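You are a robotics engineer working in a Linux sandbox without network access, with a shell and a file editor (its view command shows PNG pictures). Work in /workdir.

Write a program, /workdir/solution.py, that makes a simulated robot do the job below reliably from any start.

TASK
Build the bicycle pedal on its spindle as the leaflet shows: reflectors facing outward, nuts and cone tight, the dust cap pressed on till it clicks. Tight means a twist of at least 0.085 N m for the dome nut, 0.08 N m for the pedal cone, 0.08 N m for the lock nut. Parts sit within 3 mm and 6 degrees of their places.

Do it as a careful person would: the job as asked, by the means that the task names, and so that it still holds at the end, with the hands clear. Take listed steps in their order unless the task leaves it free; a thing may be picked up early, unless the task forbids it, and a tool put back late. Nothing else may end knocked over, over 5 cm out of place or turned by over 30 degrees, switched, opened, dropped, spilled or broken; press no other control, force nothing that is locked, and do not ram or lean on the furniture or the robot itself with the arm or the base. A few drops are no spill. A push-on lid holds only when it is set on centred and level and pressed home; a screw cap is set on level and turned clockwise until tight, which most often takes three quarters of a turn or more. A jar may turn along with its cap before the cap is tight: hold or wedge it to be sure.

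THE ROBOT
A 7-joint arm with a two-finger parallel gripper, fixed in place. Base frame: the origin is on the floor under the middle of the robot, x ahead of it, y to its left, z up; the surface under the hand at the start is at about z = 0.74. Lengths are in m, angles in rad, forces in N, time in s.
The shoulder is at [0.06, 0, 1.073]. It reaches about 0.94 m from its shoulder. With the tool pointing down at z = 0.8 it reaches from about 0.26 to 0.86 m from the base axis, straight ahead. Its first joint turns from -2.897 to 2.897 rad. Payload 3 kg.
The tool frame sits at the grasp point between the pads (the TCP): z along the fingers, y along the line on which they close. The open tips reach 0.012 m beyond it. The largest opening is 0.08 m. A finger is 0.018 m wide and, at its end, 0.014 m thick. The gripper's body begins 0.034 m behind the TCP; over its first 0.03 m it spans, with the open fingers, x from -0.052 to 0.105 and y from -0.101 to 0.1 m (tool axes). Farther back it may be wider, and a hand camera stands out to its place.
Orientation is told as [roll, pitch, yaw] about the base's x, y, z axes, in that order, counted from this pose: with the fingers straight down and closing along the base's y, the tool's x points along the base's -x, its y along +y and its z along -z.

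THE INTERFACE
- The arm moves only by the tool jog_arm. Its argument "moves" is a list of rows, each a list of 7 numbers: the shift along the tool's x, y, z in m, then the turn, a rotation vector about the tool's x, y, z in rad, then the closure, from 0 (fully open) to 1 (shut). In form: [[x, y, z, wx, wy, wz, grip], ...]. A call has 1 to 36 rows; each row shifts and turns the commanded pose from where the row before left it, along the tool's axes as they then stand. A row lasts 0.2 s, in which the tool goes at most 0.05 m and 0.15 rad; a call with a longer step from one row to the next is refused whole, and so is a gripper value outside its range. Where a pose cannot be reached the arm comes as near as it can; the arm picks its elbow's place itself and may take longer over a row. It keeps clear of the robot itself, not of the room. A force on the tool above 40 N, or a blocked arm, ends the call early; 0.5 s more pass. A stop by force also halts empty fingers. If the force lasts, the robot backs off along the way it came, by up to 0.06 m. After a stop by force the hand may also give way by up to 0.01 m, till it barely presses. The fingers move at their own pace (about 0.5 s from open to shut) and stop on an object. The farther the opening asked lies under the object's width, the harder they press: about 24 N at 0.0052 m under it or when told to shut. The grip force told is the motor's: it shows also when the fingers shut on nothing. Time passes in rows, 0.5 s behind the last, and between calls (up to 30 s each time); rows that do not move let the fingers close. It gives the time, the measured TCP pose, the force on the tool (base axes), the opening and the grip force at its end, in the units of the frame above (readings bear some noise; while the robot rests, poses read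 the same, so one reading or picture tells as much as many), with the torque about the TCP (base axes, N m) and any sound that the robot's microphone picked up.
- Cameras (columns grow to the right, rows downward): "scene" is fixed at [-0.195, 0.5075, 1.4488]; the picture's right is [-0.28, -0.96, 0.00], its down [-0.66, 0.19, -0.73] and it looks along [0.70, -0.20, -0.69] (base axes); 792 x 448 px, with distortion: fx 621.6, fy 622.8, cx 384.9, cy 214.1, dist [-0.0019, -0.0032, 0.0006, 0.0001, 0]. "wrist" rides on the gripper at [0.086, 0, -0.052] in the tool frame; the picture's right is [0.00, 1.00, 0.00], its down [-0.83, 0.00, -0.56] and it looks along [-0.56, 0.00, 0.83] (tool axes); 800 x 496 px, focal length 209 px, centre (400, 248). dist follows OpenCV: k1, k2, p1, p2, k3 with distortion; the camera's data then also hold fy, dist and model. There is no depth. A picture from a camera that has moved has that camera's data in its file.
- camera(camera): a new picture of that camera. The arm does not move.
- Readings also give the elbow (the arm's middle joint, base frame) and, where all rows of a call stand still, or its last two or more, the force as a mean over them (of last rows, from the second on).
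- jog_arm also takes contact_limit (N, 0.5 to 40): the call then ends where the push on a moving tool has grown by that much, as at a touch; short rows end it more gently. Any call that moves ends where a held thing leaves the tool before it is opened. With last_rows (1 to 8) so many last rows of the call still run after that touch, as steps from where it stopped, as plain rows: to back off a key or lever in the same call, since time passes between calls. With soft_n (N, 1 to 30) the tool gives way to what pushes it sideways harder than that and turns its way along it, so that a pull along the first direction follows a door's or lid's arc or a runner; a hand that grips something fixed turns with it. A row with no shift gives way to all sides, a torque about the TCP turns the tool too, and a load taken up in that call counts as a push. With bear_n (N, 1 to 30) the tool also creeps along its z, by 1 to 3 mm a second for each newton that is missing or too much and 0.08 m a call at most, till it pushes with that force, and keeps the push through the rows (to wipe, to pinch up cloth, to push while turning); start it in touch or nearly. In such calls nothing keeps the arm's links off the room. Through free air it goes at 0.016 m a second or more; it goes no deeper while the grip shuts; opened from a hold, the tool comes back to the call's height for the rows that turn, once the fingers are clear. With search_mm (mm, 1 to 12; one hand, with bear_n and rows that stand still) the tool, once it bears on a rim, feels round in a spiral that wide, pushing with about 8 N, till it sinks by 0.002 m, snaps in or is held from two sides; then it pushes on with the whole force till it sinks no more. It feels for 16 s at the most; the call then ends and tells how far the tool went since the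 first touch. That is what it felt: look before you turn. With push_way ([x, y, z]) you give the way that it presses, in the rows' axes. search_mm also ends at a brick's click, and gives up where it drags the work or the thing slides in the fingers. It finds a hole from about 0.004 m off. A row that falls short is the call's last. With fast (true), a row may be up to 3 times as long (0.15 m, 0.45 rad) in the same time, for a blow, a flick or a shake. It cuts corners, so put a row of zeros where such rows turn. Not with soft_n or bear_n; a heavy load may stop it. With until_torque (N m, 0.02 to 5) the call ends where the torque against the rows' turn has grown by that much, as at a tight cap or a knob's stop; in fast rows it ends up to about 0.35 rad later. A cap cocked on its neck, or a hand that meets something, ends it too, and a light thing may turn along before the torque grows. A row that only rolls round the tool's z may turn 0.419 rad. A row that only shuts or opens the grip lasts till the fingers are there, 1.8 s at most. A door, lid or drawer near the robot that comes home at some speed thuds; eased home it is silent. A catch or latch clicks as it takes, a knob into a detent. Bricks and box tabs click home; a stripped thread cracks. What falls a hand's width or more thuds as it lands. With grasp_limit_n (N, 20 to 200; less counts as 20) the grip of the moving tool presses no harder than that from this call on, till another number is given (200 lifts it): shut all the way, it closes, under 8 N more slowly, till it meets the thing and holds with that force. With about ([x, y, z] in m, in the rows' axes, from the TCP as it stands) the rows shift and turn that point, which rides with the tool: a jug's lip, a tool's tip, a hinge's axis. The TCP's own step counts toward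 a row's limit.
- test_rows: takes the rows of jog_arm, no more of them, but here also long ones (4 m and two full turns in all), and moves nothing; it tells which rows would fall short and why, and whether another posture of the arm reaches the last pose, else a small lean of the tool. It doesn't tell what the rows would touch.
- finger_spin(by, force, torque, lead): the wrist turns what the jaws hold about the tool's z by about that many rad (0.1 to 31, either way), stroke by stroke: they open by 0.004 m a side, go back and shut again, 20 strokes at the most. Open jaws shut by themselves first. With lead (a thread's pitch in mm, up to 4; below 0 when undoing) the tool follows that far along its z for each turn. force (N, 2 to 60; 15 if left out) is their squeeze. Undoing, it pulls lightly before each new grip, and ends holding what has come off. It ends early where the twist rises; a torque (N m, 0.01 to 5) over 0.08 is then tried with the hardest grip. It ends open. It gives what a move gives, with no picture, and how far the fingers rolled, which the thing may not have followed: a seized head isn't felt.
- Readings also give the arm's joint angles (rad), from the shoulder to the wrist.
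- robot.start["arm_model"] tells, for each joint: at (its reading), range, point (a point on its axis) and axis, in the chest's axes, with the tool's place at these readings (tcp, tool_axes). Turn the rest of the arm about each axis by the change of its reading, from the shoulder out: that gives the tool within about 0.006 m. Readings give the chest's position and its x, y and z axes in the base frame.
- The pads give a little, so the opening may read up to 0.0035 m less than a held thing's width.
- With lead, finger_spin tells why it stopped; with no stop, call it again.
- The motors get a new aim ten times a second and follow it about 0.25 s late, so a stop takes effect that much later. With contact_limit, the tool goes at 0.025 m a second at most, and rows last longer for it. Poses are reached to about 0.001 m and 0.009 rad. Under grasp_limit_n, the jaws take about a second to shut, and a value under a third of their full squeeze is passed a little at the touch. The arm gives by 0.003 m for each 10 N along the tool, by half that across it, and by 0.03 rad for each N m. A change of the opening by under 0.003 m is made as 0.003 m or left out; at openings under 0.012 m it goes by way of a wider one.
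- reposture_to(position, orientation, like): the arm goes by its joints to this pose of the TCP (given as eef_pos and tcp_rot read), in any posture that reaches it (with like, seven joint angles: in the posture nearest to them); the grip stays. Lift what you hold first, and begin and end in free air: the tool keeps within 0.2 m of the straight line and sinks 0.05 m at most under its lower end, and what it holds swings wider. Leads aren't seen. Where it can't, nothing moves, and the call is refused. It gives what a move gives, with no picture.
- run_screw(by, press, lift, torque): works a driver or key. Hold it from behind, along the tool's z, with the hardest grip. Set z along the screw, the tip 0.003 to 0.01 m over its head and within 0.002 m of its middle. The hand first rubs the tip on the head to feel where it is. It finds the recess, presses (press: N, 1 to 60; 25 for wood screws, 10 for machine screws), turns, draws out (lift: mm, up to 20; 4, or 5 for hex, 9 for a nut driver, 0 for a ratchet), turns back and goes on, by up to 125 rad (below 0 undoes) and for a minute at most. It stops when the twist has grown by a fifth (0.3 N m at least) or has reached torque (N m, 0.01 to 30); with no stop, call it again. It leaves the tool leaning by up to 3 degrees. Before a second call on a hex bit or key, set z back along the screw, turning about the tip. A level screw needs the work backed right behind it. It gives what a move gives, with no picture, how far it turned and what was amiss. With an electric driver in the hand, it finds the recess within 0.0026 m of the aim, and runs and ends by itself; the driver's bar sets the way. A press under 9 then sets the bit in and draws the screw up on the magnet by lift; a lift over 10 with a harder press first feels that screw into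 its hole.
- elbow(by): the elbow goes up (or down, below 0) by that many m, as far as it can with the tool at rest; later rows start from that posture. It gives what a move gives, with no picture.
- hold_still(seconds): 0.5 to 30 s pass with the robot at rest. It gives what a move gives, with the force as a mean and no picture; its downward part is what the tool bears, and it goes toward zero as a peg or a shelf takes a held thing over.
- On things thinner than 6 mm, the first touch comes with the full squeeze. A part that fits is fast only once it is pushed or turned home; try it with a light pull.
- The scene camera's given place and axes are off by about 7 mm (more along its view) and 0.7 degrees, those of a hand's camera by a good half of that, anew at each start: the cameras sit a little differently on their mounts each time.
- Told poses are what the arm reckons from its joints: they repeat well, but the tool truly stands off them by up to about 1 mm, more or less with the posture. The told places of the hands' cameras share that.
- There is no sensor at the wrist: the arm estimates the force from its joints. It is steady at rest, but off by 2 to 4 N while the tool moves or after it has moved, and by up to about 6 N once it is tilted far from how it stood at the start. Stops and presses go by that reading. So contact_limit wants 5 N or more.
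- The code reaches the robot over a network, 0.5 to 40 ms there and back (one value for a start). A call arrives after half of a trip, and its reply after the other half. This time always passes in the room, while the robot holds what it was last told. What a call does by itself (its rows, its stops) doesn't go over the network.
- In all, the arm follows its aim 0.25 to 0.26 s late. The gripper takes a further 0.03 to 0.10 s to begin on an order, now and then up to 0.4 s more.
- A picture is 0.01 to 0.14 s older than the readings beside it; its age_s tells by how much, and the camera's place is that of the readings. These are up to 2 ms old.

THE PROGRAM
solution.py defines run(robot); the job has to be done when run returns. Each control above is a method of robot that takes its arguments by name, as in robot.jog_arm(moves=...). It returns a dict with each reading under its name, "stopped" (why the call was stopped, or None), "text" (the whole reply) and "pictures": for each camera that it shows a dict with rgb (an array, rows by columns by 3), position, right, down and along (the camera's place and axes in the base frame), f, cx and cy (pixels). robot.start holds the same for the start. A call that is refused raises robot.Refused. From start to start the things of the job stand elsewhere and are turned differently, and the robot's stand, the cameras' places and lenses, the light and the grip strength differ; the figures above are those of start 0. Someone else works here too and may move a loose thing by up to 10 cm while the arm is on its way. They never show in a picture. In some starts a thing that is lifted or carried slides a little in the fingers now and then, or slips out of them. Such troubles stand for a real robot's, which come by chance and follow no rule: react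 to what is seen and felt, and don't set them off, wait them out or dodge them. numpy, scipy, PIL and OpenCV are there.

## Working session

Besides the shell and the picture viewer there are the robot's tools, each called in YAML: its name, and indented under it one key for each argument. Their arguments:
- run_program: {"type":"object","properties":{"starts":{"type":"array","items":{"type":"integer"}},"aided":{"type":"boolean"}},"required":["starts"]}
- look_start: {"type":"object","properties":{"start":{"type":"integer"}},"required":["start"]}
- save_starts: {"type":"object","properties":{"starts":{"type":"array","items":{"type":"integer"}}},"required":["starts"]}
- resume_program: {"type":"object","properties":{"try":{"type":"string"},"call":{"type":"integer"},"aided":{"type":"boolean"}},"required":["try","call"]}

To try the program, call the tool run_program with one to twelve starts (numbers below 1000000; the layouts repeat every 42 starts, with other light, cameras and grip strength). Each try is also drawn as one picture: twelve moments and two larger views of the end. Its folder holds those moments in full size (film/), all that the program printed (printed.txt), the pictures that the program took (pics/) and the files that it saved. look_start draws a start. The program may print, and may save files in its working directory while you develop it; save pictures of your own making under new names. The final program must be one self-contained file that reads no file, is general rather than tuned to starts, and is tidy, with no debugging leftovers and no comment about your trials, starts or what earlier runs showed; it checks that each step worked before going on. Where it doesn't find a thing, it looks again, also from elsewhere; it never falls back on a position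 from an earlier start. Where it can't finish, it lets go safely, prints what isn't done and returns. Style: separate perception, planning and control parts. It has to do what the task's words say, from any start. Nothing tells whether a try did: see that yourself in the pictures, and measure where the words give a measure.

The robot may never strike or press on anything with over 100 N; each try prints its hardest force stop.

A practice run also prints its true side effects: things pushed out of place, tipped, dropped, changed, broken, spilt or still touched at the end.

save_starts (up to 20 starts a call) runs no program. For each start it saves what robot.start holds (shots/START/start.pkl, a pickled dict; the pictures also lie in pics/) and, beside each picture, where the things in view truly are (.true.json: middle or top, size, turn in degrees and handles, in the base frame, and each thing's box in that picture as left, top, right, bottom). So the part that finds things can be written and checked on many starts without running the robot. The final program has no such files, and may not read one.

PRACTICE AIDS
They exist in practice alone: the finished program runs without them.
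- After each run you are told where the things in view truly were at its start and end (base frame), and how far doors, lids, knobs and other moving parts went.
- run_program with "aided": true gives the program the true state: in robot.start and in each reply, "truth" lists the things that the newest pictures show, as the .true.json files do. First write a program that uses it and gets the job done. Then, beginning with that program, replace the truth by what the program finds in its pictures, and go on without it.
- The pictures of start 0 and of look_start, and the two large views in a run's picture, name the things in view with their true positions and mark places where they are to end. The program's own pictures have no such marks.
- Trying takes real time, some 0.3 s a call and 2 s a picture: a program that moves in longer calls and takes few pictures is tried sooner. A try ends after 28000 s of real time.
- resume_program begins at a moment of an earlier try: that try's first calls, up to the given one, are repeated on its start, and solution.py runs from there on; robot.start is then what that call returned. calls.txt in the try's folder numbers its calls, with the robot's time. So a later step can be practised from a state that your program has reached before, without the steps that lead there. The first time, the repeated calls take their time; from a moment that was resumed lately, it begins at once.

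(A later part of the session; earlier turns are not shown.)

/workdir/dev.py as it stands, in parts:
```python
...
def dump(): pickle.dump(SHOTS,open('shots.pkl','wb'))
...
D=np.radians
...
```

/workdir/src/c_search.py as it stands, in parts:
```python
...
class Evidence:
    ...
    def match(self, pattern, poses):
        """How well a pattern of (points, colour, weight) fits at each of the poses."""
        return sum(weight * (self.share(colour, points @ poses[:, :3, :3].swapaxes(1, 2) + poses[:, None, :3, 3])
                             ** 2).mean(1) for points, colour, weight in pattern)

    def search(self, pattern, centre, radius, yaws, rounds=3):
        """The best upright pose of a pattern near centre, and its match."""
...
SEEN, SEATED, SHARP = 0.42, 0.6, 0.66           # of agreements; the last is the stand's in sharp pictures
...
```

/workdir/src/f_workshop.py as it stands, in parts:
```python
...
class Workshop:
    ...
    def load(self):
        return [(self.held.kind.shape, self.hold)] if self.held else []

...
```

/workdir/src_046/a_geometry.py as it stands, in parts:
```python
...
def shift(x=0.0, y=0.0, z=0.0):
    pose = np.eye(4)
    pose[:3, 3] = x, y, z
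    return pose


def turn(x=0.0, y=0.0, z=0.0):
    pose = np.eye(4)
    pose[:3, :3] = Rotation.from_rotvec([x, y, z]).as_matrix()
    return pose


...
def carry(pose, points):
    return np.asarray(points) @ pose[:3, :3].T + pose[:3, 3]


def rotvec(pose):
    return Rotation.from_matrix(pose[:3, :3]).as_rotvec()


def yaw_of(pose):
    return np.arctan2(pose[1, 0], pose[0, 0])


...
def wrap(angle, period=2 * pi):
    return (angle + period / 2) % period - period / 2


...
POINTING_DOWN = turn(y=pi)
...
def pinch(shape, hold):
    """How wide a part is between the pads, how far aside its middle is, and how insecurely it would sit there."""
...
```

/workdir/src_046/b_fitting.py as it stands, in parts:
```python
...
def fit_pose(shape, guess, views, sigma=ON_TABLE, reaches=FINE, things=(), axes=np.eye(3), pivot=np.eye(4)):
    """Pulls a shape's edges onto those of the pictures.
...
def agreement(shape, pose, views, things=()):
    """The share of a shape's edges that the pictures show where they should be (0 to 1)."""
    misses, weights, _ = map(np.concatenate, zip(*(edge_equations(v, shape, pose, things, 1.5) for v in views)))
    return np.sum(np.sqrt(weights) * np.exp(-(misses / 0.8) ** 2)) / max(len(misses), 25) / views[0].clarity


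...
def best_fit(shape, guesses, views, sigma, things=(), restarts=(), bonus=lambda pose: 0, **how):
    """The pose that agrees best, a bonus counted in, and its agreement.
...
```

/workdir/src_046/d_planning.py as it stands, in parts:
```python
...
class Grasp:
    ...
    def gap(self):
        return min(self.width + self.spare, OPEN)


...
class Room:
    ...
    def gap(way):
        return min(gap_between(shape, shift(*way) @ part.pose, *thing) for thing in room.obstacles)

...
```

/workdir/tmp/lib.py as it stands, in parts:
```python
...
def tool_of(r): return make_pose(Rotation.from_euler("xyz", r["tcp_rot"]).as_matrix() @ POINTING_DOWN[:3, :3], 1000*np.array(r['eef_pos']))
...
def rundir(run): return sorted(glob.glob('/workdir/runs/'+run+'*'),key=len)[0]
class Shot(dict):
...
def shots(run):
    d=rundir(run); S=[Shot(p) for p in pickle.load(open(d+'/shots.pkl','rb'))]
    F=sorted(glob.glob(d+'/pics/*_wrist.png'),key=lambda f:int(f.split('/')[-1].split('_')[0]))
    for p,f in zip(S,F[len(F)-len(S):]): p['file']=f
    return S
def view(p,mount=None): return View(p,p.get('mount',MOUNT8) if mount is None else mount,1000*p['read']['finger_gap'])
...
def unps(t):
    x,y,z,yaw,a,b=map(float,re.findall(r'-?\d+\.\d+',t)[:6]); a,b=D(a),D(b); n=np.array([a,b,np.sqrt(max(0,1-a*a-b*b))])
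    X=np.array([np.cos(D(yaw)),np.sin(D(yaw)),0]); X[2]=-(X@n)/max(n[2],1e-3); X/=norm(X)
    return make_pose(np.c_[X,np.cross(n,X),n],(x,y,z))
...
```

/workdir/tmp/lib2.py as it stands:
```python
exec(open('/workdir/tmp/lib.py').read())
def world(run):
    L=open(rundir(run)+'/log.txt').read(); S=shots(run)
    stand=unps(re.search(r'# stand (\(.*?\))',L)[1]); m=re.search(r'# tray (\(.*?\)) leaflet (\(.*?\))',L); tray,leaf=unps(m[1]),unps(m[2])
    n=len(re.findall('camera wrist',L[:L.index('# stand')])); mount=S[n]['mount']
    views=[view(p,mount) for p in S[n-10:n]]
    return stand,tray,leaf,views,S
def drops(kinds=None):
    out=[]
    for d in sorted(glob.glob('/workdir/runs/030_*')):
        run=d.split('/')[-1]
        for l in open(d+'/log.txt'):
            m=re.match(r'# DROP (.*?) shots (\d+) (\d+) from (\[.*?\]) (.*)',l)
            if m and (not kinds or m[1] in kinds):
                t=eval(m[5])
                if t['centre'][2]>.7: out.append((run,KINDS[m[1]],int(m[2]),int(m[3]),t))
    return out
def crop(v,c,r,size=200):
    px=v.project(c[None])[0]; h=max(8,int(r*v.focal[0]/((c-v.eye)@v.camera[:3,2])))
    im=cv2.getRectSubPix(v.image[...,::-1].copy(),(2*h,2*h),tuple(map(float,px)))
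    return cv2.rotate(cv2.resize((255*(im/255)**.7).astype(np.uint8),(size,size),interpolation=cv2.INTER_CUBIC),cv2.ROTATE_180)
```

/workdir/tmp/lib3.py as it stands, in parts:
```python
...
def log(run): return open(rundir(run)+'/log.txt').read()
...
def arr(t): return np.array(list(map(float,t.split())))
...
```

```bash
cd /workdir; grep "^#" runs/047_start1040/log.txt | grep -v "found\|lead" | cut -c1-190 | awk 'NR<=62'; echo ...; grep "^#" runs/047_start1040/log.txt | cut -c1-190 | awk '/SETBACK/{f=1} f' | head -70
```

```text
#   elbow -62 -> -29 [ 0.   0.2 -0.4]
# stand (288.98 500.14 740.00 yaw 135.0 tilt -0.0 0.0) cal 0.57 [-2.   1.4  2.3]
# others (-32.76 1127.44 740.00 yaw -45.7 tilt 0.0 -0.0)
# tray (391.05 363.04 739.99 yaw -62.8 tilt 0.0 -0.0) leaflet (481.50 608.62 740.00 yaw -49.1 tilt 0.0 -0.0)
#  confirm tread (177.84 466.74 739.98 yaw -75.9 tilt 0.0 0.0) moved 0.3 0.71
#  confirm tread (177.85 466.53 739.96 yaw -76.0 tilt 0.0 -0.0) moved 0.2 0.64
#   at rest: off [-0.1  0.1] change [ 0.52 -0.29  0.01] [-0.  -0.  -3.3] 0.39
#  took tread gap 23.2 lean -0 twist 28 hold (-0.40 -0.10 -60.04 yaw 176.8 tilt -0.1 -0.2)
#  put down tread (90.59 689.68 739.97 yaw -35.7 tilt 0.0 0.1) lean -0
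# STEP lower ball race
#  confirm ball race (434.82 281.91 759.99 yaw -62.8 tilt 0.0 -0.0) moved 0.7 0.62
#  confirm ball race (434.64 281.11 759.99 yaw -62.8 tilt 0.0 -0.0) moved 0.8 0.64
#   at rest: off [ 0.6 -0.4] change [-0.04 -0.17  0.  ] [-0.  -0.1 -0. ] 0.71
#  took ball race gap 16.8 lean 0 twist 50 hold (-0.54 -0.20 -12.36 yaw -150.2 tilt 0.2 0.1)
#   in flight: change [-0.01  0.01 -0.05] [0.  0.1 0. ] 0.77 0.78 <- 0.75
#   line [-0.08  0.09]
#   lowered to [-4.00e-02  0.00e+00  8.23e+01] [-0.3 -0.5  1.9] True
#   lowered to [-4.00e-02 -1.00e-01  8.23e+01] [-0.3 -0.6 -0.3] True
#   in flight: change [-0.    0.05 -0.05] [-0.  0.  0.] 0.72 0.57 <- 0.55
#   line [0.64 0.46]
#   lowered to [ 0.65 -0.16 74.77] [ 0.3 -1.3  1.2] False
#  seen lower ball race (-0.00 0.00 0.00 yaw 0.0 tilt 0.0 0.0) 1.00
# STEP frame
#  confirm frame (-34.76 605.65 739.98 yaw 114.1 tilt -0.0 0.0) moved 0.8 0.67
#  confirm frame (-34.80 605.65 739.98 yaw 114.2 tilt -0.0 0.0) moved 0.0 0.67
#   at rest: off [0.8 0.2] change [-0.41 -0.09  0.  ] [-0.  -0.2 -0.2] 0.68
#  took frame gap 23.0 lean -0 twist 30 hold (-0.38 -0.07 -79.67 yaw -15.0 tilt 0.4 0.1)
#   in flight: change [ 0.53  0.01 -0.03] [ 0.   0.4 -0.1] 0.66 0.66 <- 0.63
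#   line [ 0.42 -0.35]
#   lowered to [0.38 0.25 0.6 ] [-0.3 -0.5  3.2] False
#   edges 0.73 0.73 [0.58 0.93 0.77]
#  seen frame (0.59 -0.31 -0.22 yaw -0.4 tilt -0.1 0.1) 0.87
# STEP tread
#  confirm tread (214.98 374.29 739.97 yaw -56.7 tilt 0.0 0.0) moved 0.6 0.71
#  confirm tread (214.98 374.29 739.96 yaw -56.8 tilt 0.0 0.0) moved 0.0 0.66
#   at rest: off [ 0.3 -0.4] change [ 1.51 -0.08  0.  ] [-0.1  0.1 -3.2] 0.36
#  took tread gap 23.2 lean 0 twist 56 hold (-1.77 0.06 -60.01 yaw 176.8 tilt 0.1 -0.2)
#  put down tread (129.31 558.79 740.10 yaw -130.5 tilt 0.3 -0.0) lean 0
#   elbow -63 -> -27 [ 0.1 -0.   0.5]
#  confirm tread (130.36 560.81 740.00 yaw -127.5 tilt 0.0 0.0) moved 2.3 0.79
#  confirm tread (130.52 561.22 739.99 yaw -127.2 tilt 0.0 0.0) moved 0.4 0.69
#   at rest: off [-0.4 -0.2] change [1.04 0.39 0.01] [-0.  -0.1 -1.4] 0.50
#  took tread gap 22.7 lean 0 twist 150 hold (-0.63 0.29 -70.55 yaw -1.3 tilt -0.1 0.0)
#   in flight: change [ 1.49  0.09 -0.23] [-0.1  1.3  0.2] 0.52 0.50 <- 0.45
#   line [-0.05 -0.18]
#   lowered to [ 0.1   0.23 81.66] [-2.2 -1.9  0.7] True
#   in flight: change [ 0.74  0.14 -0.16] [-0.1  0.7 -0.1] 0.54 0.54 <- 0.52
#   line [0.16 0.01]
#   lowered to [-0.76  0.99 82.06] [-1.5 -0.2  1.1] True
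#   lowered to [-0.66  1.19 82.06] [-1.5 -1.1  1.5] True
#   in flight: change [ 0.18  0.1  -0.03] [-0.1  0.2 -0.1] 0.53 0.52 <- 0.52
#   line [ 0.23 -0.27]
#   lowered to [-0.13 -0.32 81.99] [-0.6 -0.3  1.4] True
#   in flight: change [-0.01  0.05  0.02] [-0.  0. -0.] 0.54 0.54 <- 0.54
#   line [-0.73 -1.29]
#   lowered to [ 0.61 -0.31 82.18] [-0.3 -1.6  0.5] True
#   in flight: change [-0.24  0.11  0.06] [-0.1 -0.2 -0.6] 0.55 0.54 <- 0.52
#   line [0.05 0.  ]
#   lowered to [ 0.15  0.59 81.87] [-0.1 -0.7  0.7] True
#   lowered to [ 0.25  0.69 81.87] [-0.6 -0.8  0.1] True
#   in flight: change [ 0.33  0.01 -0.11] [-0.   0.3  0.3] 0.53 0.53 <- 0.52
#   line [ 0.09 -0.36]
...
# SETBACK the tread sticks 82 mm over its seat [269. 525. 934.]
#  frame (-0.52 0.04 38.42 yaw -1.7 tilt -0.1 -0.1)
#  put down tread (129.64 558.57 740.71 yaw 141.9 tilt 0.3 0.8) lean 2
#  confirm tread (128.23 560.94 739.99 yaw 142.7 tilt 0.0 -0.0) moved 2.8 0.78
#  confirm tread (128.31 560.90 739.98 yaw 142.7 tilt 0.0 -0.0) moved 0.1 0.74
#   at rest: off [-0.5  0.3] change [ 0.68 -0.24  0.  ] [-0.1  0.1  0.7] 0.53
#  took tread gap 22.7 lean -0 twist 60 hold (-0.22 -0.36 -70.26 yaw 0.8 tilt -0.1 -0.0)
#   in flight: change [ 2.92 -0.3  -0.45] [ 0.2  2.6 -0.2] 0.58 0.52 <- 0.52
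#   line [-0.08  0.11]
#   lowered to [-0.55  1.04 81.76] [ 0.1 -1.   0.8] True
#   in flight: change [-1.22  0.    0.08] [ 0.  -1.   0.1] 0.54 0.53 <- 0.50
#   line [-0.57  0.4 ]
#   lowered to [-0.8   1.41 81.3 ] [-0.9 -2.4  1.4] True
#   lowered to [-1.19  1.62 81.41] [ 0.3 -0.1  0.1] True
#   in flight: change [-0.02 -0.02  0.07] [0.  0.  0.3] 0.53 0.53 <- 0.52
#   line [ 0.06 -0.12]
#   lowered to [-1.27  0.94 81.38] [-0.5 -0.7  1. ] True
#   lowered to [-1.75  1.34 81.38] [-1.   0.   1.5] True
#   in flight: change [ 0.1  -0.02  0.01] [ 0.   0.1 -0.1] 0.53 0.53 <- 0.53
#   line [0.1 0.8]
#   lowered to [ 0.39  0.99 81.63] [-0.2 -1.6  0.6] True
#   in flight: change [ 0.34 -0.05 -0.07] [0.  0.3 0.1] 0.53 0.53 <- 0.52
#   line [0.04 0.14]
#   lowered to [3.000e-02 1.880e+00 8.152e+01] [ 0.2 -1.6  1.4] True
#   in flight: change [-0.36  0.01  0.09] [ 0.  -0.3 -0.1] 0.55 0.54 <- 0.53
#   line [ 0.14 -0.04]
#   lowered to [-1.8   1.96 81.86] [-0.1 -0.6  1.4] True
#   in flight: change [ 0.07 -0.   -0.02] [0.  0.1 0.1] 0.54 0.54 <- 0.54
#   line [-0.68 -0.42]
#   lowered to [-1.58  0.7  81.37] [ 0.9 -0.9  1.4] True
#   in flight: change [-0.12  0.   -0.  ] [ 0.  -0.1 -0.2] 0.52 0.52 <- 0.52
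#   line [0.15 0.19]
#   lowered to [-1.15 -0.84 81.4 ] [-0.8 -0.5  1.8] True
#   in flight: change [-0.03 -0.01  0.08] [ 0.  0. -0.] 0.52 0.51 <- 0.51
#   line [0.27 0.14]
#   lowered to [ 1.38 -0.97  6.81] [-1.  -0.5  0.1] True
#   lowered to [ 1.68 -0.77  0.82] [-1.  -1.1  4. ] False
#  frame (-0.43 0.13 38.15 yaw -1.6 tilt 0.1 0.0)
#   edges 0.72 0.72 [0.95 0.98 1.  ]
#  seen tread (0.26 -0.07 -0.25 yaw -1.0 tilt 0.1 0.3) 0.86
# STEP tread
#  confirm tread (89.82 689.89 740.00 yaw -32.6 tilt 0.0 -0.0) moved 0.8 0.76
#  confirm tread (89.98 689.95 739.99 yaw -32.4 tilt 0.0 -0.0) moved 0.2 0.69
#   at rest: off [-0.2 -0.3] change [-0.05 -0.14  0.01] [ 0.2 -0.  -0.3] 0.44
#  took tread gap 22.7 lean -0 twist 60 hold (0.22 -0.27 -69.82 yaw 179.7 tilt -0.2 0.3)
#   in flight: change [-0.98 -0.2   0.59] [ 0.2 -0.8  0.2] 0.55 0.53 <- 0.44
#   line [-0.01 -0.02]
#   lowered to [0.41 0.02 0.26] [0.2 0.3 2.5] False
#  frame (-0.49 -0.04 38.06 yaw -0.3 tilt -0.1 0.1)
#   edges 0.71 0.71 [0.94 0.98 1.  ]
#  seen tread (-0.09 0.00 -0.05 yaw -1.3 tilt 0.3 0.1) 0.86
#   edges 0.71 0.72 [1. 1. 1.]
#  seen tread (0.18 0.03 -0.04 yaw -0.7 tilt 0.3 -0.1) 0.86
# STEP reflector
# EXC Traceback (most recent call last):
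```

```bash
cd /workdir; cat > tmp/i1.py <<'P'
import re,glob,numpy as np,collections
R=collections.defaultdict(list)
for f in sorted(glob.glob('/workdir/runs/0[34]*/log.txt')):
    run=f.split('/')[-2]
    if run[:3]<'033': continue
    cur=None; L=open(f).read(); m=re.search(r'cal (\d\.\d+)',L); cal=float(m[1]) if m else 0
    for l in L.split('\n'):
        m=re.search(r'camera wrist shot (\d+)',l)
        if m: shot=int(m[1])
        m=re.match(r'#  took (.*?) gap.*hold \((\S+) (\S+) (\S+) yaw (\S+)',l)
        if m: cur=dict(run=run,kind=m[1],cal=cal,fl=[],lines=0,low=[],shot=shot,yaw=float(m[5]))
        m=re.match(r'#   in flight: change \[(.*?)\] \[(.*?)\] (\S+) (\S+) <- (\S+)',l)
        if m and cur:
            if not cur['fl']: R[cur['kind']].append(cur); cur['fshot']=shot
            cur['fl'].append(([float(x) for x in m[1].split()],[float(x) for x in m[2].split()],float(m[3]),float(m[4]),float(m[5])))
        if cur and l.startswith('#   line'): cur['lines']+=1
        if 'SETBACK' in l and cur: cur['sb']=l[10:50]
import pickle; pickle.dump(dict(R),open('/workdir/tmp/ins.pkl','wb'))
for k,v in R.items():
    n=np.array([c['lines'] for c in v]); print(k,len(v),'hops',collections.Counter(np.minimum(n,8).tolist()).most_common())
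for k in ('tread','frame','reflector','end plate'):
    v=R[k]; sw=np.array([c['fl'][0][1][1] for c in v]); dx=np.array([c['fl'][0][0][0] for c in v]); dz=np.array([c['fl'][0][0][2] for c in v])
    print(k,'swing pct',np.percentile(sw,[1,5,25,50,75,95,99]).round(1),'dx',np.percentile(dx,[1,5,25,50,75,95,99]).round(1),'dz',np.percentile(dz,[1,5,25,50,75,95,99]).round(1))
    for c in v:
        if c['lines']>2 or abs(c['fl'][0][0][0])>1.8: print('  ',c['run'],c['cal'],'yaw %.0f'%c['yaw'],'hops',c['lines'],c['fl'][0],'sum dx %.1f'%sum(f[0][0] for f in c['fl']),c.get('sb','')[:25])
P
python3 tmp/i1.py
```

```text
frame 59 hops [(1, 49), (0, 9), (8, 1)]
ball race 95 hops [(1, 66), (2, 14), (5, 7), (4, 4), (3, 3), (0, 1)]
tread 131 hops [(1, 80), (0, 31), (8, 12), (4, 4), (5, 1), (2, 1), (3, 1), (6, 1)]
reflector 153 hops [(1, 79), (0, 73), (6, 1)]
end plate 39 hops [(1, 33), (2, 6)]
dome nut 92 hops [(1, 77), (0, 14), (2, 1)]
cone 42 hops [(1, 30), (0, 3), (2, 3), (3, 3), (4, 2), (5, 1)]
lock nut 48 hops [(1, 24), (0, 9), (3, 7), (4, 6), (2, 2)]
dust cap 39 hops [(1, 35), (0, 3), (2, 1)]
tread swing pct [-1.5 -1.1 -0.6 -0.3  0.2  1.4  2.5] dx [-1.9 -1.4 -0.8 -0.5 -0.   1.5  2.7] dz [-0.8 -0.2  0.1  0.2  0.3  2.2  3.7]
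   033_start19 0.68 yaw -0 hops 9 ([1.5, -0.16, 0.04], [0.1, 1.4, -0.0], 0.59, 0.5, 0.51) sum dx -1.1 
   033_start28 0.67 yaw 177 hops 0 ([-2.26, -0.27, 1.3], [-0.1, -0.1, -1.7], 0.61, 0.5, 0.46) sum dx -2.3 
   033_start28 0.67 yaw -1 hops 5 ([1.53, -0.28, 0.03], [0.2, 1.4, -0.4], 0.6, 0.56, 0.52) sum dx -0.8 
   034_start30 0.61 yaw -2 hops 15 ([1.89, 0.31, -0.1], [-0.2, 1.7, -0.2], 0.56, 0.51, 0.46) sum dx 1.1 
   034_start32 0.61 yaw 180 hops 9 ([1.08, -0.17, 2.61], [0.1, 0.9, -0.3], 0.58, 0.45, 0.35) sum dx 1.2 
   034_start32 0.61 yaw 180 hops 9 ([1.52, 0.12, 2.34], [-0.1, 1.3, -0.2], 0.64, 0.49, 0.45) sum dx 1.7 
   035_start11 0.61 yaw 1 hops 17 ([2.62, -0.26, 1.94], [0.1, 2.3, -0.3], 0.56, 0.38, 0.35) sum dx 0.1 the tread sticks 82 mm ov
   035_start32 0.61 yaw -1 hops 15 ([2.8, 0.2, -0.38], [-0.2, 2.4, 0.4], 0.54, 0.48, 0.47) sum dx 0.5 
   035_start32 0.61 yaw 179 hops 4 ([1.14, -0.03, 2.05], [0.0, 1.0, 0.3], 0.65, 0.51, 0.44) sum dx 1.2 
   036_start53 0.64 yaw -1 hops 4 ([1.26, -0.13, -0.05], [0.0, 1.1, -0.8], 0.58, 0.51, 0.47) sum dx -1.5 
   036_start72 0.7 yaw -2 hops 3 ([0.61, 0.05, -0.03], [-0.0, 0.6, -0.2], 0.61, 0.56, 0.59) sum dx -1.5 
   036_start77 0.71 yaw 0 hops 9 ([0.56, -0.16, -0.0], [0.1, 0.6, 0.4], 0.69, 0.57, 0.6) sum dx -0.4 
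   037_start72 0.69 yaw -2 hops 8 ([1.19, 0.24, -0.07], [-0.1, 1.1, -0.5], 0.69, 0.59, 0.56) sum dx -1.5 
   042_start100 0.52 yaw -178 hops 4 ([-1.08, 0.14, -0.47], [-0.1, -0.9, -0.3], 0.4, 0.4, 0.3) sum dx -1.1 
   042_start89 0.7 yaw 1 hops 9 ([0.35, -0.01, 0.04], [0.0, 0.4, -0.3], 0.64, 0.59, 0.62) sum dx -1.6 
   042_start92 0.6 yaw -179 hops 10 ([0.75, -0.04, 2.26], [-0.0, 0.7, 0.1], 0.63, 0.39, 0.35) sum dx 1.3 
   042_start92 0.6 yaw -179 hops 1 ([-1.89, 0.04, 0.32], [-0.0, -1.6, 0.4], 0.43, 0.4, 0.4) sum dx -1.9 
   044_start1031 0.55 yaw 2 hops 1 ([-1.85, 0.08, 0.37], [-0.0, -1.6, 0.1], 0.55, 0.52, 0.45) sum dx -0.9 
   044_start1031 0.55 yaw -178 hops 6 ([1.47, -0.14, -0.05], [0.1, 1.3, -0.1], 0.49, 0.49, 0.41) sum dx 2.1 
   044_start1035 0.69 yaw 1 hops 4 ([1.45, -0.19, -0.03], [0.1, 1.3, -0.2], 0.63, 0.58, 0.56) sum dx 0.8 
   047_start1040 0.57 yaw -1 hops 17 ([1.49, 0.09, -0.23], [-0.1, 1.3, 0.2], 0.52, 0.5, 0.45) sum dx 1.8 the tread sticks 82 mm ov
   047_start1040 0.57 yaw 1 hops 9 ([2.92, -0.3, -0.45], [0.2, 2.6, -0.2], 0.58, 0.52, 0.52) sum dx 1.7 
frame swing pct [-0.8 -0.4  0.   0.3  0.5  0.8  1.3] dx [-0.8 -0.4 -0.   0.4  0.6  1.   1.8] dz [-0.2 -0.1  0.   0.2  0.4  0.9  7.1]
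   034_start32 0.61 yaw 14 hops 12 ([-1.14, -0.36, -0.26], [0.3, -0.8, -0.2], 0.5, 0.46, 0.35) sum dx -0.4 
   037_start51 0.72 yaw -165 hops 1 ([2.62, 0.01, 6.58], [-0.1, 1.9, -0.1], 0.66, 0.42, 0.34) sum dx 2.6 
reflector swing pct [-4.1 -2.1 -0.6  0.   0.6  5.5  6. ] dx [-2.7 -1.6 -0.7 -0.1  0.3  1.3  1.9] dz [-2.7 -1.6 -0.   0.1  0.3  2.5  3.5]
   033_start20 0.7 yaw 3 hops 6 ([-0.61, -0.16, 0.29], [0.1, -0.6, 0.9], 0.68, 0.67, 0.57) sum dx -14.2 
   034_start24 0.71 yaw 0 hops 0 ([-1.81, 0.54, 2.57], [-0.1, -1.0, 1.2], 0.75, 0.74, 0.59) sum dx -1.8 there is no way to take t
   034_start32 0.61 yaw 1 hops 0 ([-3.12, 0.0, 4.91], [0.0, -4.9, 0.1], 0.77, 0.71, 0.61) sum dx -3.1 the reflector is not wher
   034_start32 0.61 yaw 0 hops 0 ([-2.0, 0.04, 3.0], [-0.0, -0.6, -0.0], 0.73, 0.65, 0.62) sum dx -2.0 the reflector is not wher
   035_start24 0.72 yaw -1 hops 0 ([-3.08, 0.08, 1.5], [-0.0, 6.0, -0.1], 0.89, 0.82, 0.67) sum dx -3.1 
   035_start32 0.61 yaw 1 hops 1 ([1.97, -0.04, 1.96], [0.1, 2.0, -0.5], 0.7, 0.57, 0.5) sum dx 2.0 
   037_start72 0.69 yaw -178 hops 1 ([-2.27, -0.02, -0.06], [0.1, -2.3, 0.6], 0.78, 0.66, 0.63) sum dx -2.3 
   042_start87 0.55 yaw -2 hops 1 ([2.74, -0.12, 0.51], [0.1, 2.9, -0.5], 0.63, 0.55, 0.44) sum dx 2.7 
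   044_start1035 0.69 yaw 2 hops 1 ([-2.07, -0.1, 0.19], [0.1, -2.1, -0.4], 0.8, 0.8, 0.58) sum dx -2.1 
end plate swing pct [-0.3 -0.2 -0.2 -0.1  0.   0.1  0.1] dx [-0.2 -0.2 -0.2 -0.1 -0.1 -0.1 -0.1] dz [0.1 0.1 0.2 0.2 0.2 0.5 1.5]
```

```bash
cd /workdir; cat > tmp/i2.py <<'P'
exec(open('/workdir/tmp/lib3.py').read())
import collections
R=pickle.load(open('/workdir/tmp/ins.pkl','rb'))
TN={'tread':'rubber tread','frame':'pedal frame','reflector':'pedal reflector','end plate':'end plate'}
@lru_cache(2)
def SS(run): return shots(run) if glob.glob(rundir(run)+'/shots.pkl') else None
for k in ('tread','frame','reflector'):
    rows=[]
    for c in R[k]:
        S=SS(c['run'])
        if not S or c['fshot']>=len(S) or not S[c['fshot']]['truth']: continue
        p=S[c['fshot']]; tool=tool_of(p['read']); T=[t for t in p['truth'] if t['name']==TN[k]]
        if not T: continue
        t=min(T,key=lambda t:norm(1000*np.array(t['centre'])-tool[:3,3]))
        if norm(1000*np.array(t['centre'])-tool[:3,3])>60: continue
        rows.append((t['tilt'],c['fl'][0][1][1],c['fl'][0][0][2],c['lines'],c['run']))
    print(k,len(rows),collections.Counter(r[0] for r in rows), t)
    for tl in sorted({r[0] for r in rows}):
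        print(' true',tl,'est',np.sort([r[1] for r in rows if r[0]==tl]).round(1).tolist()[::max(1,sum(r[0]==tl for r in rows)//25)])
P
python3 tmp/i2.py
```

```text
tread 131 Counter({0: 91, 1: 28, 90: 4, 89: 2, 79: 2, 3: 1, 179: 1, 28: 1, 25: 1}) {'name': 'rubber tread', 'centre': [0.371, 0.459, 0.906], 'size': [0.027, 0.024, 0.068], 'yaw': 178.0, 'tilt': 0, 'foot_top_z': [0.872, 0.94]}
 true 0 est [-1.6, -1.3, -1.1, -0.9, -0.8, -0.8, -0.7, -0.7, -0.7, -0.6, -0.6, -0.6, -0.5, -0.5, -0.5, -0.4, -0.3, -0.2, -0.2, -0.1, -0.0, -0.0, 0.1, 0.3, 0.5, 0.9, 1.0, 1.1, 1.3, 1.4, 2.4]
 true 1 est [-1.0, -0.9, -0.8, -0.7, -0.6, -0.6, -0.6, -0.5, -0.4, -0.4, -0.4, -0.4, -0.3, -0.2, -0.2, -0.1, -0.1, -0.1, -0.1, 0.0, 0.1, 0.1, 0.4, 0.6, 1.1, 1.3, 1.4, 2.6]
 true 3 est [3.9]
 true 25 est [0.1]
 true 28 est [0.0]
 true 79 est [-0.4, 0.3]
 true 89 est [0.0, 0.7]
 true 90 est [-0.9, 0.0, 0.1, 0.4]
 true 179 est [-0.2]
frame 59 Counter({0: 40, 1: 14, 92: 2, 72: 1, 93: 1, 2: 1}) {'name': 'pedal frame', 'centre': [0.4, 0.458, 0.936], 'size': [0.088, 0.031, 0.084], 'yaw': -180.0, 'tilt': 0, 'foot_top_z': [0.894, 0.978]}
 true 0 est [-0.8, -0.5, -0.4, -0.3, -0.2, -0.2, -0.1, -0.1, -0.1, -0.1, -0.1, -0.1, 0.0, 0.1, 0.1, 0.2, 0.2, 0.2, 0.3, 0.3, 0.3, 0.3, 0.3, 0.3, 0.3, 0.4, 0.4, 0.4, 0.5, 0.5, 0.5, 0.5, 0.5, 0.6, 0.6, 0.7, 0.7, 0.8, 0.8, 0.9]
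 true 1 est [-0.8, -0.2, 0.0, 0.1, 0.2, 0.2, 0.3, 0.3, 0.3, 0.3, 0.5, 0.5, 0.6, 0.7]
 true 2 est [1.9]
 true 72 est [0.3]
 true 92 est [0.0, 0.1]
 true 93 est [0.2]
reflector 153 Counter({1: 42, 0: 20, 90: 20, 179: 15, 2: 14, 180: 10, 3: 5, 91: 5, 89: 5, 175: 2, 178: 2, 93: 2, 86: 2, 174: 2, 88: 1, 76: 1, 176: 1, 171: 1, 95: 1, 173: 1, 79: 1}) {'name': 'pedal reflector', 'centre': [0.422, 0.579, 0.889], 'size': [0.006, 0.016, 0.059], 'yaw': -48.0, 'tilt': 0, 'foot_top_z': [0.859, 0.918]}
 true 0 est [-1.7, -1.0, -1.0, -1.0, -0.9, -0.9, -0.8, -0.8, -0.8, -0.7, -0.7, -0.7, -0.6, -0.5, -0.2, -0.2, -0.1, -0.1, 1.7, 2.9]
 true 1 est [-2.3, -2.1, -1.8, -1.7, -1.7, -1.6, -1.5, -1.4, -1.3, -1.3, -1.2, -1.1, -0.9, -0.7, -0.6, -0.5, -0.3, -0.2, -0.1, -0.1, -0.1, -0.1, -0.0, -0.0, -0.0, -0.0, 0.1, 0.1, 0.1, 0.2, 0.2, 0.2, 0.3, 0.3, 0.3, 0.3, 0.6, 0.6, 1.0, 1.1, 1.2, 1.8]
 true 2 est [-1.6, 0.1, 0.3, 0.4, 0.7, 0.8, 0.9, 1.0, 1.0, 1.2, 1.2, 1.3, 1.5, 1.8]
 true 3 est [-0.4, -0.2, -0.0, 0.9, 2.0]
 true 76 est [-0.5]
 true 79 est [-2.1]
 true 86 est [-3.3, 0.2]
 true 88 est [-0.0]
 true 89 est [-0.3, -0.2, 0.6, 0.9, 6.0]
 true 90 est [-2.4, -2.4, -2.2, -2.0, -0.3, -0.0, 0.0, 0.0, 0.1, 0.2, 0.2, 0.2, 0.2, 0.3, 0.3, 0.4, 0.5, 0.7, 0.8, 5.5]
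 true 91 est [-2.3, -1.8, -0.1, 0.0, 0.6]
 true 93 est [-5.6, 0.6]
 true 95 est [2.0]
 true 171 est [-1.0]
 true 173 est [0.0]
 true 174 est [-0.4, 0.3]
 true 175 est [-0.6, -0.4]
 true 176 est [0.0]
 true 178 est [-0.2, 0.0]
 true 179 est [-4.9, -0.1, -0.1, 0.2, 0.2, 0.2, 0.4, 0.5, 0.8, 1.3, 5.3, 5.5, 5.8, 6.0, 6.0]
 true 180 est [-0.5, -0.3, -0.3, -0.1, 0.0, 0.2, 5.4, 5.5, 5.7, 5.9]
```

```bash
cd /workdir; cat > tmp/i3.py <<'P'
exec(open('/workdir/tmp/lib3.py').read())
TN={'tread':'rubber tread','frame':'pedal frame','reflector':'pedal reflector','end plate':'end plate','ball race':'pedal ball race','dome nut':'dome nut','cone':'pedal cone','lock nut':'lock nut','dust cap':'dust cap'}
out=[]
for f in sorted(glob.glob('/workdir/runs/0[34]*/log.txt')):
    run=f.split('/')[-2]
    if run[:3]<'033' or run[:3] in ('038','039','040','041','044') or not glob.glob(rundir(run)+'/shots.pkl'): continue
    S=shots(run); L=open(f).read(); m=re.search(r'cal (\d\.\d+)',L); cal=float(m[1]) if m else 0; cur=None
    for l in L.split('\n'):
        m=re.search(r'camera wrist shot (\d+)',l)
        if m: shot=int(m[1])
        m=re.match(r'#  confirm (.*?) (\(.*\))',l)
        if m: pose=unps(m[2])
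        m=re.match(r'#   at rest: off \[(.*?)\] change \[(.*?)\] \[(.*?)\] (\S+)',l)
        if m: rest=arr(m[2]),float(m[4]),arr(m[3])
        m=re.match(r'#  took (.*?) gap.*hold (\(.*\))',l)
        if m: cur=dict(run=run,kind=m[1],cal=cal,pose=pose,rest=rest,hold=POINTING_DOWN@unps(m[2]),shot=shot,fl=[],lines=0,low=[],shots=[])
        m=re.match(r'#   in flight: change \[(.*?)\] \[(.*?)\]',l)
        if m and cur:
            if not cur['fl']: out.append(cur); cur['fshot']=shot; cur['p0'],cur['p1']=S[cur['shot']],S[shot]
            cur['fl'].append((arr(m[1]),arr(m[2]))); cur['shots'].append(S[shot])
        if cur and l.startswith('#   line'): cur['lines']+=1
        m=re.match(r'#   lowered to \[(.*?)\]',l)
        if m and cur: cur['low'].append(arr(m[1]))
        if 'SETBACK' in l and cur: cur['sb']=l[10:50]
for c in out:
    for k in ('p0','p1'): c[k]=dict(c[k])
    c['shots']=[dict(p) for p in c['shots']]
pickle.dump(out,open('/workdir/tmp/ins2.pkl','wb'))
for k in TN:
    rows=[]
    for c in out:
        if c['kind']!=k or not c['lines'] or not c['p0']['truth']: continue
        p=Shot(c['p0']); tool=view(p).tool; K=KINDS[k]
        T=[t for t in p['truth'] if t['name']==TN[k]]
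        if not T: continue
        mid=carry(c['hold'],K.shape.middle); tr=min((carry(inv(tool),1000*np.array(t['centre'])) for t in T),key=lambda q:norm(q-mid))
        if norm(tr-mid)>6: continue
        e=(mid-tr)[0]; rows.append((e-c['rest'][0][0],e,e+c['fl'][0][0][0],c['lines'],c['cal'],c['hold'][0,0]))
    r=np.array(rows); print(k,len(r),'x error: before grip %.2f+-%.2f  at rest %.2f+-%.2f  flight(foot) %.2f+-%.2f'%tuple(np.c_[r[:,:3].mean(0),r[:,:3].std(0)].ravel()))
    if k=='tread':
        for s in (1,-1):
            q=r[r[:,5]*s>0]; print('   side',s,len(q),q[:,:3].mean(0).round(2),q[:,:3].std(0).round(2))
        print(r[r[:,3]>1].round(1))
P
python3 tmp/i3.py
```

```text
tread 95 x error: before grip 0.62+-0.76  at rest 0.55+-1.04  flight(foot) 0.26+-1.32
   side 1 47 [ 0.65  0.29 -0.14] [0.77 1.16 0.82]
   side -1 48 [0.6  0.79 0.64] [0.75 0.83 1.57]
[[-0.1  0.1  1.6  9.   0.7 -1. ]
 [ 1.5  1.3  2.8  5.   0.7 -1. ]
 [-0.  -0.2  1.7 15.   0.6 -1. ]
 [-0.4 -0.2  0.4  2.   0.7 -1. ]
 [ 0.5 -2.5 -1.4  9.   0.6  1. ]
 [ 1.  -2.5 -1.   9.   0.6  1. ]
 [ 2.1  2.9  5.5 17.   0.6 -1. ]
 [ 0.3  1.2  4.  15.   0.6 -1. ]
 [ 0.7 -2.5 -1.4  4.   0.6  1. ]
 [ 1.1  1.4  2.6  4.   0.6 -1. ]
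 [-1.1 -1.  -0.4  3.   0.7 -1. ]
 [ 1.4  1.7  2.2  9.   0.7 -1. ]
 [-0.8 -0.6  0.6  8.   0.7 -1. ]
 [-0.1  0.5 -0.6  4.   0.5  1. ]
 [ 1.3  1.9  2.3  9.   0.7 -1. ]
 [ 1.1 -1.2 -0.5 10.   0.6  1. ]
 [ 0.4  1.4  2.9 17.   0.6 -1. ]
 [ 1.6  2.2  5.2  9.   0.6 -1. ]]
frame 48 x error: before grip 0.18+-0.77  at rest 0.22+-0.75  flight(foot) 0.61+-0.84
reflector 76 x error: before grip 0.49+-0.96  at rest 0.34+-1.08  flight(foot) 0.31+-1.09
end plate 37 x error: before grip 0.59+-0.79  at rest 0.78+-0.78  flight(foot) 0.64+-0.78
ball race 90 x error: before grip 0.46+-0.77  at rest 0.73+-0.78  flight(foot) 0.72+-0.78
dome nut 74 x error: before grip 0.20+-0.76  at rest 0.39+-0.71  flight(foot) 0.38+-0.71
cone 37 x error: before grip 0.40+-0.74  at rest 0.71+-0.68  flight(foot) 0.68+-0.68
lock nut 37 x error: before grip 0.66+-0.72  at rest 1.07+-0.75  flight(foot) 1.06+-0.75
dust cap 34 x error: before grip 0.19+-0.68  at rest 0.23+-0.62  flight(foot) 0.10+-0.60
```

```bash
cd /workdir; cat > tmp/i4.py <<'P'
exec(open('/workdir/tmp/lib3.py').read())
cv2.setNumThreads(1)
TN={'tread':'rubber tread','frame':'pedal frame','reflector':'pedal reflector'}
C=pickle.load(open('/workdir/tmp/ins2.pkl','rb')); k=sys.argv[1]; K=KINDS[k]
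def flight(kind,hold,view,swing_sigma,swings):
    sigma=[0.15+2*abs(view.tool[2,0]),0.15,2.0,0.005,swing_sigma,0.04]
    guesses=[view.tool@shift(z=4+slide)@turn(y=swing)@shift(z=-4)@hold for slide in np.arange(0,9,1.5) for swing in swings]
    how=dict(things=(),axes=view.tool[:3,:3],pivot=shift(*carry(inv(hold),[0,0,4])))
    kept=fit_pose(kind.shape,view.tool@hold,[view],sigma,**how); ks=agreement(kind.shape,kept,[view])
    seen,score=best_fit(kind.shape,guesses,[view],sigma,**how)
    return (inv(view.tool)@kept,ks),(inv(view.tool)@seen,score)
res=[]
for c in C:
    if c['kind']!=k or not c['lines'] or not c['p1']['truth']: continue
    v0,v1=view(Shot(c['p0'])),view(Shot(c['p1'])); v0.clarity=v1.clarity=min(1,c['cal']/SHARP)
    T=[t for t in c['p1']['truth'] if t['name']==TN[k]]
    if not T: continue
    mid=carry(c['hold'],K.shape.middle); t=min(T,key=lambda t:norm(carry(inv(v1.tool),1000*np.array(t['centre']))-mid)); tr=carry(inv(v1.tool),1000*np.array(t['centre']))
    if norm(tr-mid)>12: continue
    pose=c['pose']; centred=shift(y=-pinch(K.shape,inv(v0.tool)@pose)[1])@inv(v0.tool)@pose
    def err(h): return np.r_[carry(h,K.shape.middle*[1,1,0])[:2]-tr[:2],carry(h,K.shape.middle)[2]-tr[2],np.degrees(wrap(yaw_of(v1.tool@h)-D(t['yaw']),pi)),np.degrees(rotvec(h@inv(centred))[1])]
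    r=dict(run=c['run'],tilt=t['tilt'],hops=c['lines'],centred=err(centred),rest=err(c['hold']),true_slide=-err(centred)[2])
    for name,h,ss,sw in (('c rigid',centred,0.002,(0,)),('c loose',centred,0.03,(0,-.1,.1)),('r rigid',c['hold'],0.002,(0,)),('r loose',c['hold'],0.03,(0,-.1,.1))):
        a,b=flight(K,h,v1,ss,sw); best=b if b[1]>a[1]+0.04 else a; r[name]=err(best[0]); r[name+' s']=best[1]
    res.append(r)
pickle.dump(res,open('/workdir/tmp/i4_%s.pkl'%k,'wb'))
for n in ('centred','rest','c rigid','c loose','r rigid','r loose'):
    E=np.array([r[n] for r in res]); print(k,len(E),n,'mean',E.mean(0).round(2),'std',E.std(0).round(2),'max',abs(E-E.mean(0)).max(0).round(1))
print('gain loose-rigid',np.sort([r['c loose s']-r['c rigid s'] for r in res])[-12:].round(2))
for r in res:
    if r['tilt']>1 or r['c loose s']-r['c rigid s']>0.07 or abs(r['true_slide'])>2: print(r['run'],'tilt',r['tilt'],'slide %.1f'%r['true_slide'],'rigid',r['c rigid'].round(1),'%.2f'%r['c rigid s'],'loose',r['c loose'].round(1),'%.2f'%r['c loose s'])
P
python3 tmp/i4.py tread > tmp/o1.txt 2>&1 & python3 tmp/i4.py frame > tmp/o2.txt 2>&1; wait; cat tmp/o1.txt tmp/o2.txt
```

```text
tread 96 centred mean [ 0.55 -0.01 -0.08  0.06  0.  ] std [1.04 0.53 0.95 0.4  0.  ] max [5.8 1.3 6.9 1.  0. ]
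tread 96 rest mean [ 0.39 -0.02 -0.07  0.11 -0.13] std [1.13 0.52 0.95 1.3  0.15] max [3.6 1.3 6.9 3.6 0.5]
tread 96 c rigid mean [ 0.4  -0.01  0.38  0.   -0.03] std [1.06 0.53 0.54 1.06 0.02] max [6.  1.4 3.9 5.2 0.1]
tread 96 c loose mean [-0.16 -0.01  0.39 -0.03 -0.54] std [1.28 0.55 0.65 0.9  1.04] max [5.7 1.5 5.  3.7 5.4]
tread 96 r rigid mean [ 0.26 -0.02  0.39  0.11 -0.15] std [1.13 0.52 0.58 1.21 0.15] max [3.5 1.3 2.4 3.1 0.5]
tread 96 r loose mean [ 0.11 -0.03  0.4   0.11 -0.29] std [1.33 0.54 0.6  1.12 0.81] max [4.7 1.4 2.3 2.7 2.8]
gain loose-rigid [0.07 0.07 0.07 0.08 0.08 0.08 0.08 0.1  0.1  0.11 0.13 0.14]
034_start30 tilt 0 slide -0.2 rigid [ 0.3  0.4  0.4 -1.6 -0. ] 0.52 loose [ 2.   0.7  0.2 -1.5  1.5] 0.62
034_start31 tilt 1 slide 7.0 rigid [ 6.4 -0.8 -3.5  5.2  0. ] 0.36 loose [ 1.6 -0.7 -4.6  3.7 -4. ] 0.44
035_start11 tilt 0 slide 3.0 rigid [-1.4  0.7 -0.2 -1.  -0. ] 0.55 loose [-2.3  0.6 -0.1 -0.7 -0.9] 0.58
035_start11 tilt 0 slide -0.7 rigid [ 2.5 -1.   0.7  1.2  0. ] 0.47 loose [-3.8 -0.9 -0.2  0.1 -5.4] 0.55
035_start32 tilt 0 slide 0.3 rigid [ 0.8  0.3  0.2 -1.4 -0. ] 0.52 loose [ 3.5  0.6 -0.1 -1.7  2.3] 0.60
036_start53 tilt 1 slide -0.2 rigid [ 1.2 -0.2  0.4 -0.4 -0. ] 0.52 loose [ 2.4 -0.3  0.3 -0.   1. ] 0.59
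036_start53 tilt 0 slide 3.6 rigid [-0.3 -1.  -0.1  0.4 -0.1] 0.53 loose [ 1.6 -1.3 -0.3  0.6  1.5] 0.56
036_start77 tilt 0 slide -0.2 rigid [ 2.  -0.6  0.4 -0.3 -0. ] 0.58 loose [ 2.8 -0.8  0.4 -0.5  0.7] 0.67
037_start72 tilt 0 slide -0.5 rigid [-1.3  1.3  0.6 -0.8 -0. ] 0.56 loose [ 0.   1.5  0.5 -0.9  1.1] 0.69
042_start100 tilt 0 slide -0.5 rigid [ 0.8  0.3  0.8 -1.6 -0.1] 0.41 loose [-5.9  0.7  1.1 -1.1 -5.9] 0.50
042_start98 tilt 0 slide -0.1 rigid [ 0.8  0.6  0.3  0.1 -0. ] 0.55 loose [2.1 0.4 0.1 0.5 1.1] 0.69
047_start1040 tilt 1 slide 0.1 rigid [ 1.3 -0.3  0.2 -0.1 -0. ] 0.50 loose [ 3.3 -0.7  0.   0.   1.7] 0.61
frame 48 centred mean [ 0.29 -0.08  1.57 -0.03 -0.  ] std [0.91 0.53 0.88 0.28 0.  ] max [3.  1.3 5.7 0.7 0. ]
frame 48 rest mean [ 0.33 -0.11  1.58 -0.09  0.01] std [0.88 0.55 0.89 0.25 0.29] max [3.  1.4 5.7 0.7 0.7]
frame 48 c rigid mean [ 0.36 -0.07  2.19 -0.03  0.03] std [0.88 0.59 0.4  0.24 0.04] max [2.8 1.6 1.3 0.5 0.1]
frame 48 c loose mean [ 0.58 -0.09  2.15 -0.06  0.22] std [0.86 0.58 0.4  0.24 0.5 ] max [1.9 1.5 1.2 0.4 2.4]
frame 48 r rigid mean [ 0.38 -0.08  1.96 -0.05  0.05] std [0.84 0.58 0.39 0.23 0.28] max [2.8 1.5 1.  0.5 0.6]
frame 48 r loose mean [ 0.63 -0.09  1.95 -0.07  0.25] std [0.86 0.58 0.4  0.24 0.69] max [2.  1.5 0.8 0.6 3.4]
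gain loose-rigid [0.01 0.02 0.02 0.02 0.02 0.02 0.03 0.03 0.03 0.04 0.05 0.05]
033_start25 tilt 0 slide -2.4 rigid [0.2 0.1 2.8 0.2 0.1] 1.28 loose [0.5 0.  2.8 0.2 0.3] 1.31
034_start26 tilt 1 slide -2.2 rigid [ 0.6 -0.1  2.7 -0.1 -0. ] 0.61 loose [ 0.7 -0.1  2.7 -0.1  0.1] 0.59
034_start30 tilt 1 slide -2.1 rigid [-0.9 -0.2  2.8 -0.1  0.1] 0.61 loose [-0.5 -0.2  2.8 -0.1  0.5] 0.62
036_start81 tilt 0 slide -2.0 rigid [ 1.8 -0.5  2.7 -0.1  0. ] 0.61 loose [ 2.2 -0.5  2.7 -0.   0.4] 0.63
037_start51 tilt 2 slide 4.1 rigid [ 0.2  0.2  1.9 -0.2  0.1] 0.60 loose [ 2.5 -0.3  2.5 -0.5  2. ] 0.64
037_start75 tilt 0 slide -2.2 rigid [-0.9  0.2  2.7 -0.1 -0. ] 0.67 loose [-1.2  0.2  2.6 -0.1 -0.3] 0.67
042_start89 tilt 0 slide -2.1 rigid [ 0.7 -0.2  2.5 -0.3 -0. ] 0.66 loose [ 0.9 -0.1  2.5 -0.3  0.1] 0.66
042_start94 tilt 0 slide -2.3 rigid [-0.5  0.5  2.6  0.3  0.1] 0.64 loose [0.  0.6 2.6 0.3 0.5] 0.66
047_start1044 tilt 0 slide -2.3 rigid [-1.1  0.6  2.3  0.4  0.1] 0.71 loose [-0.8  0.6  2.3  0.3  0.3] 0.71
```

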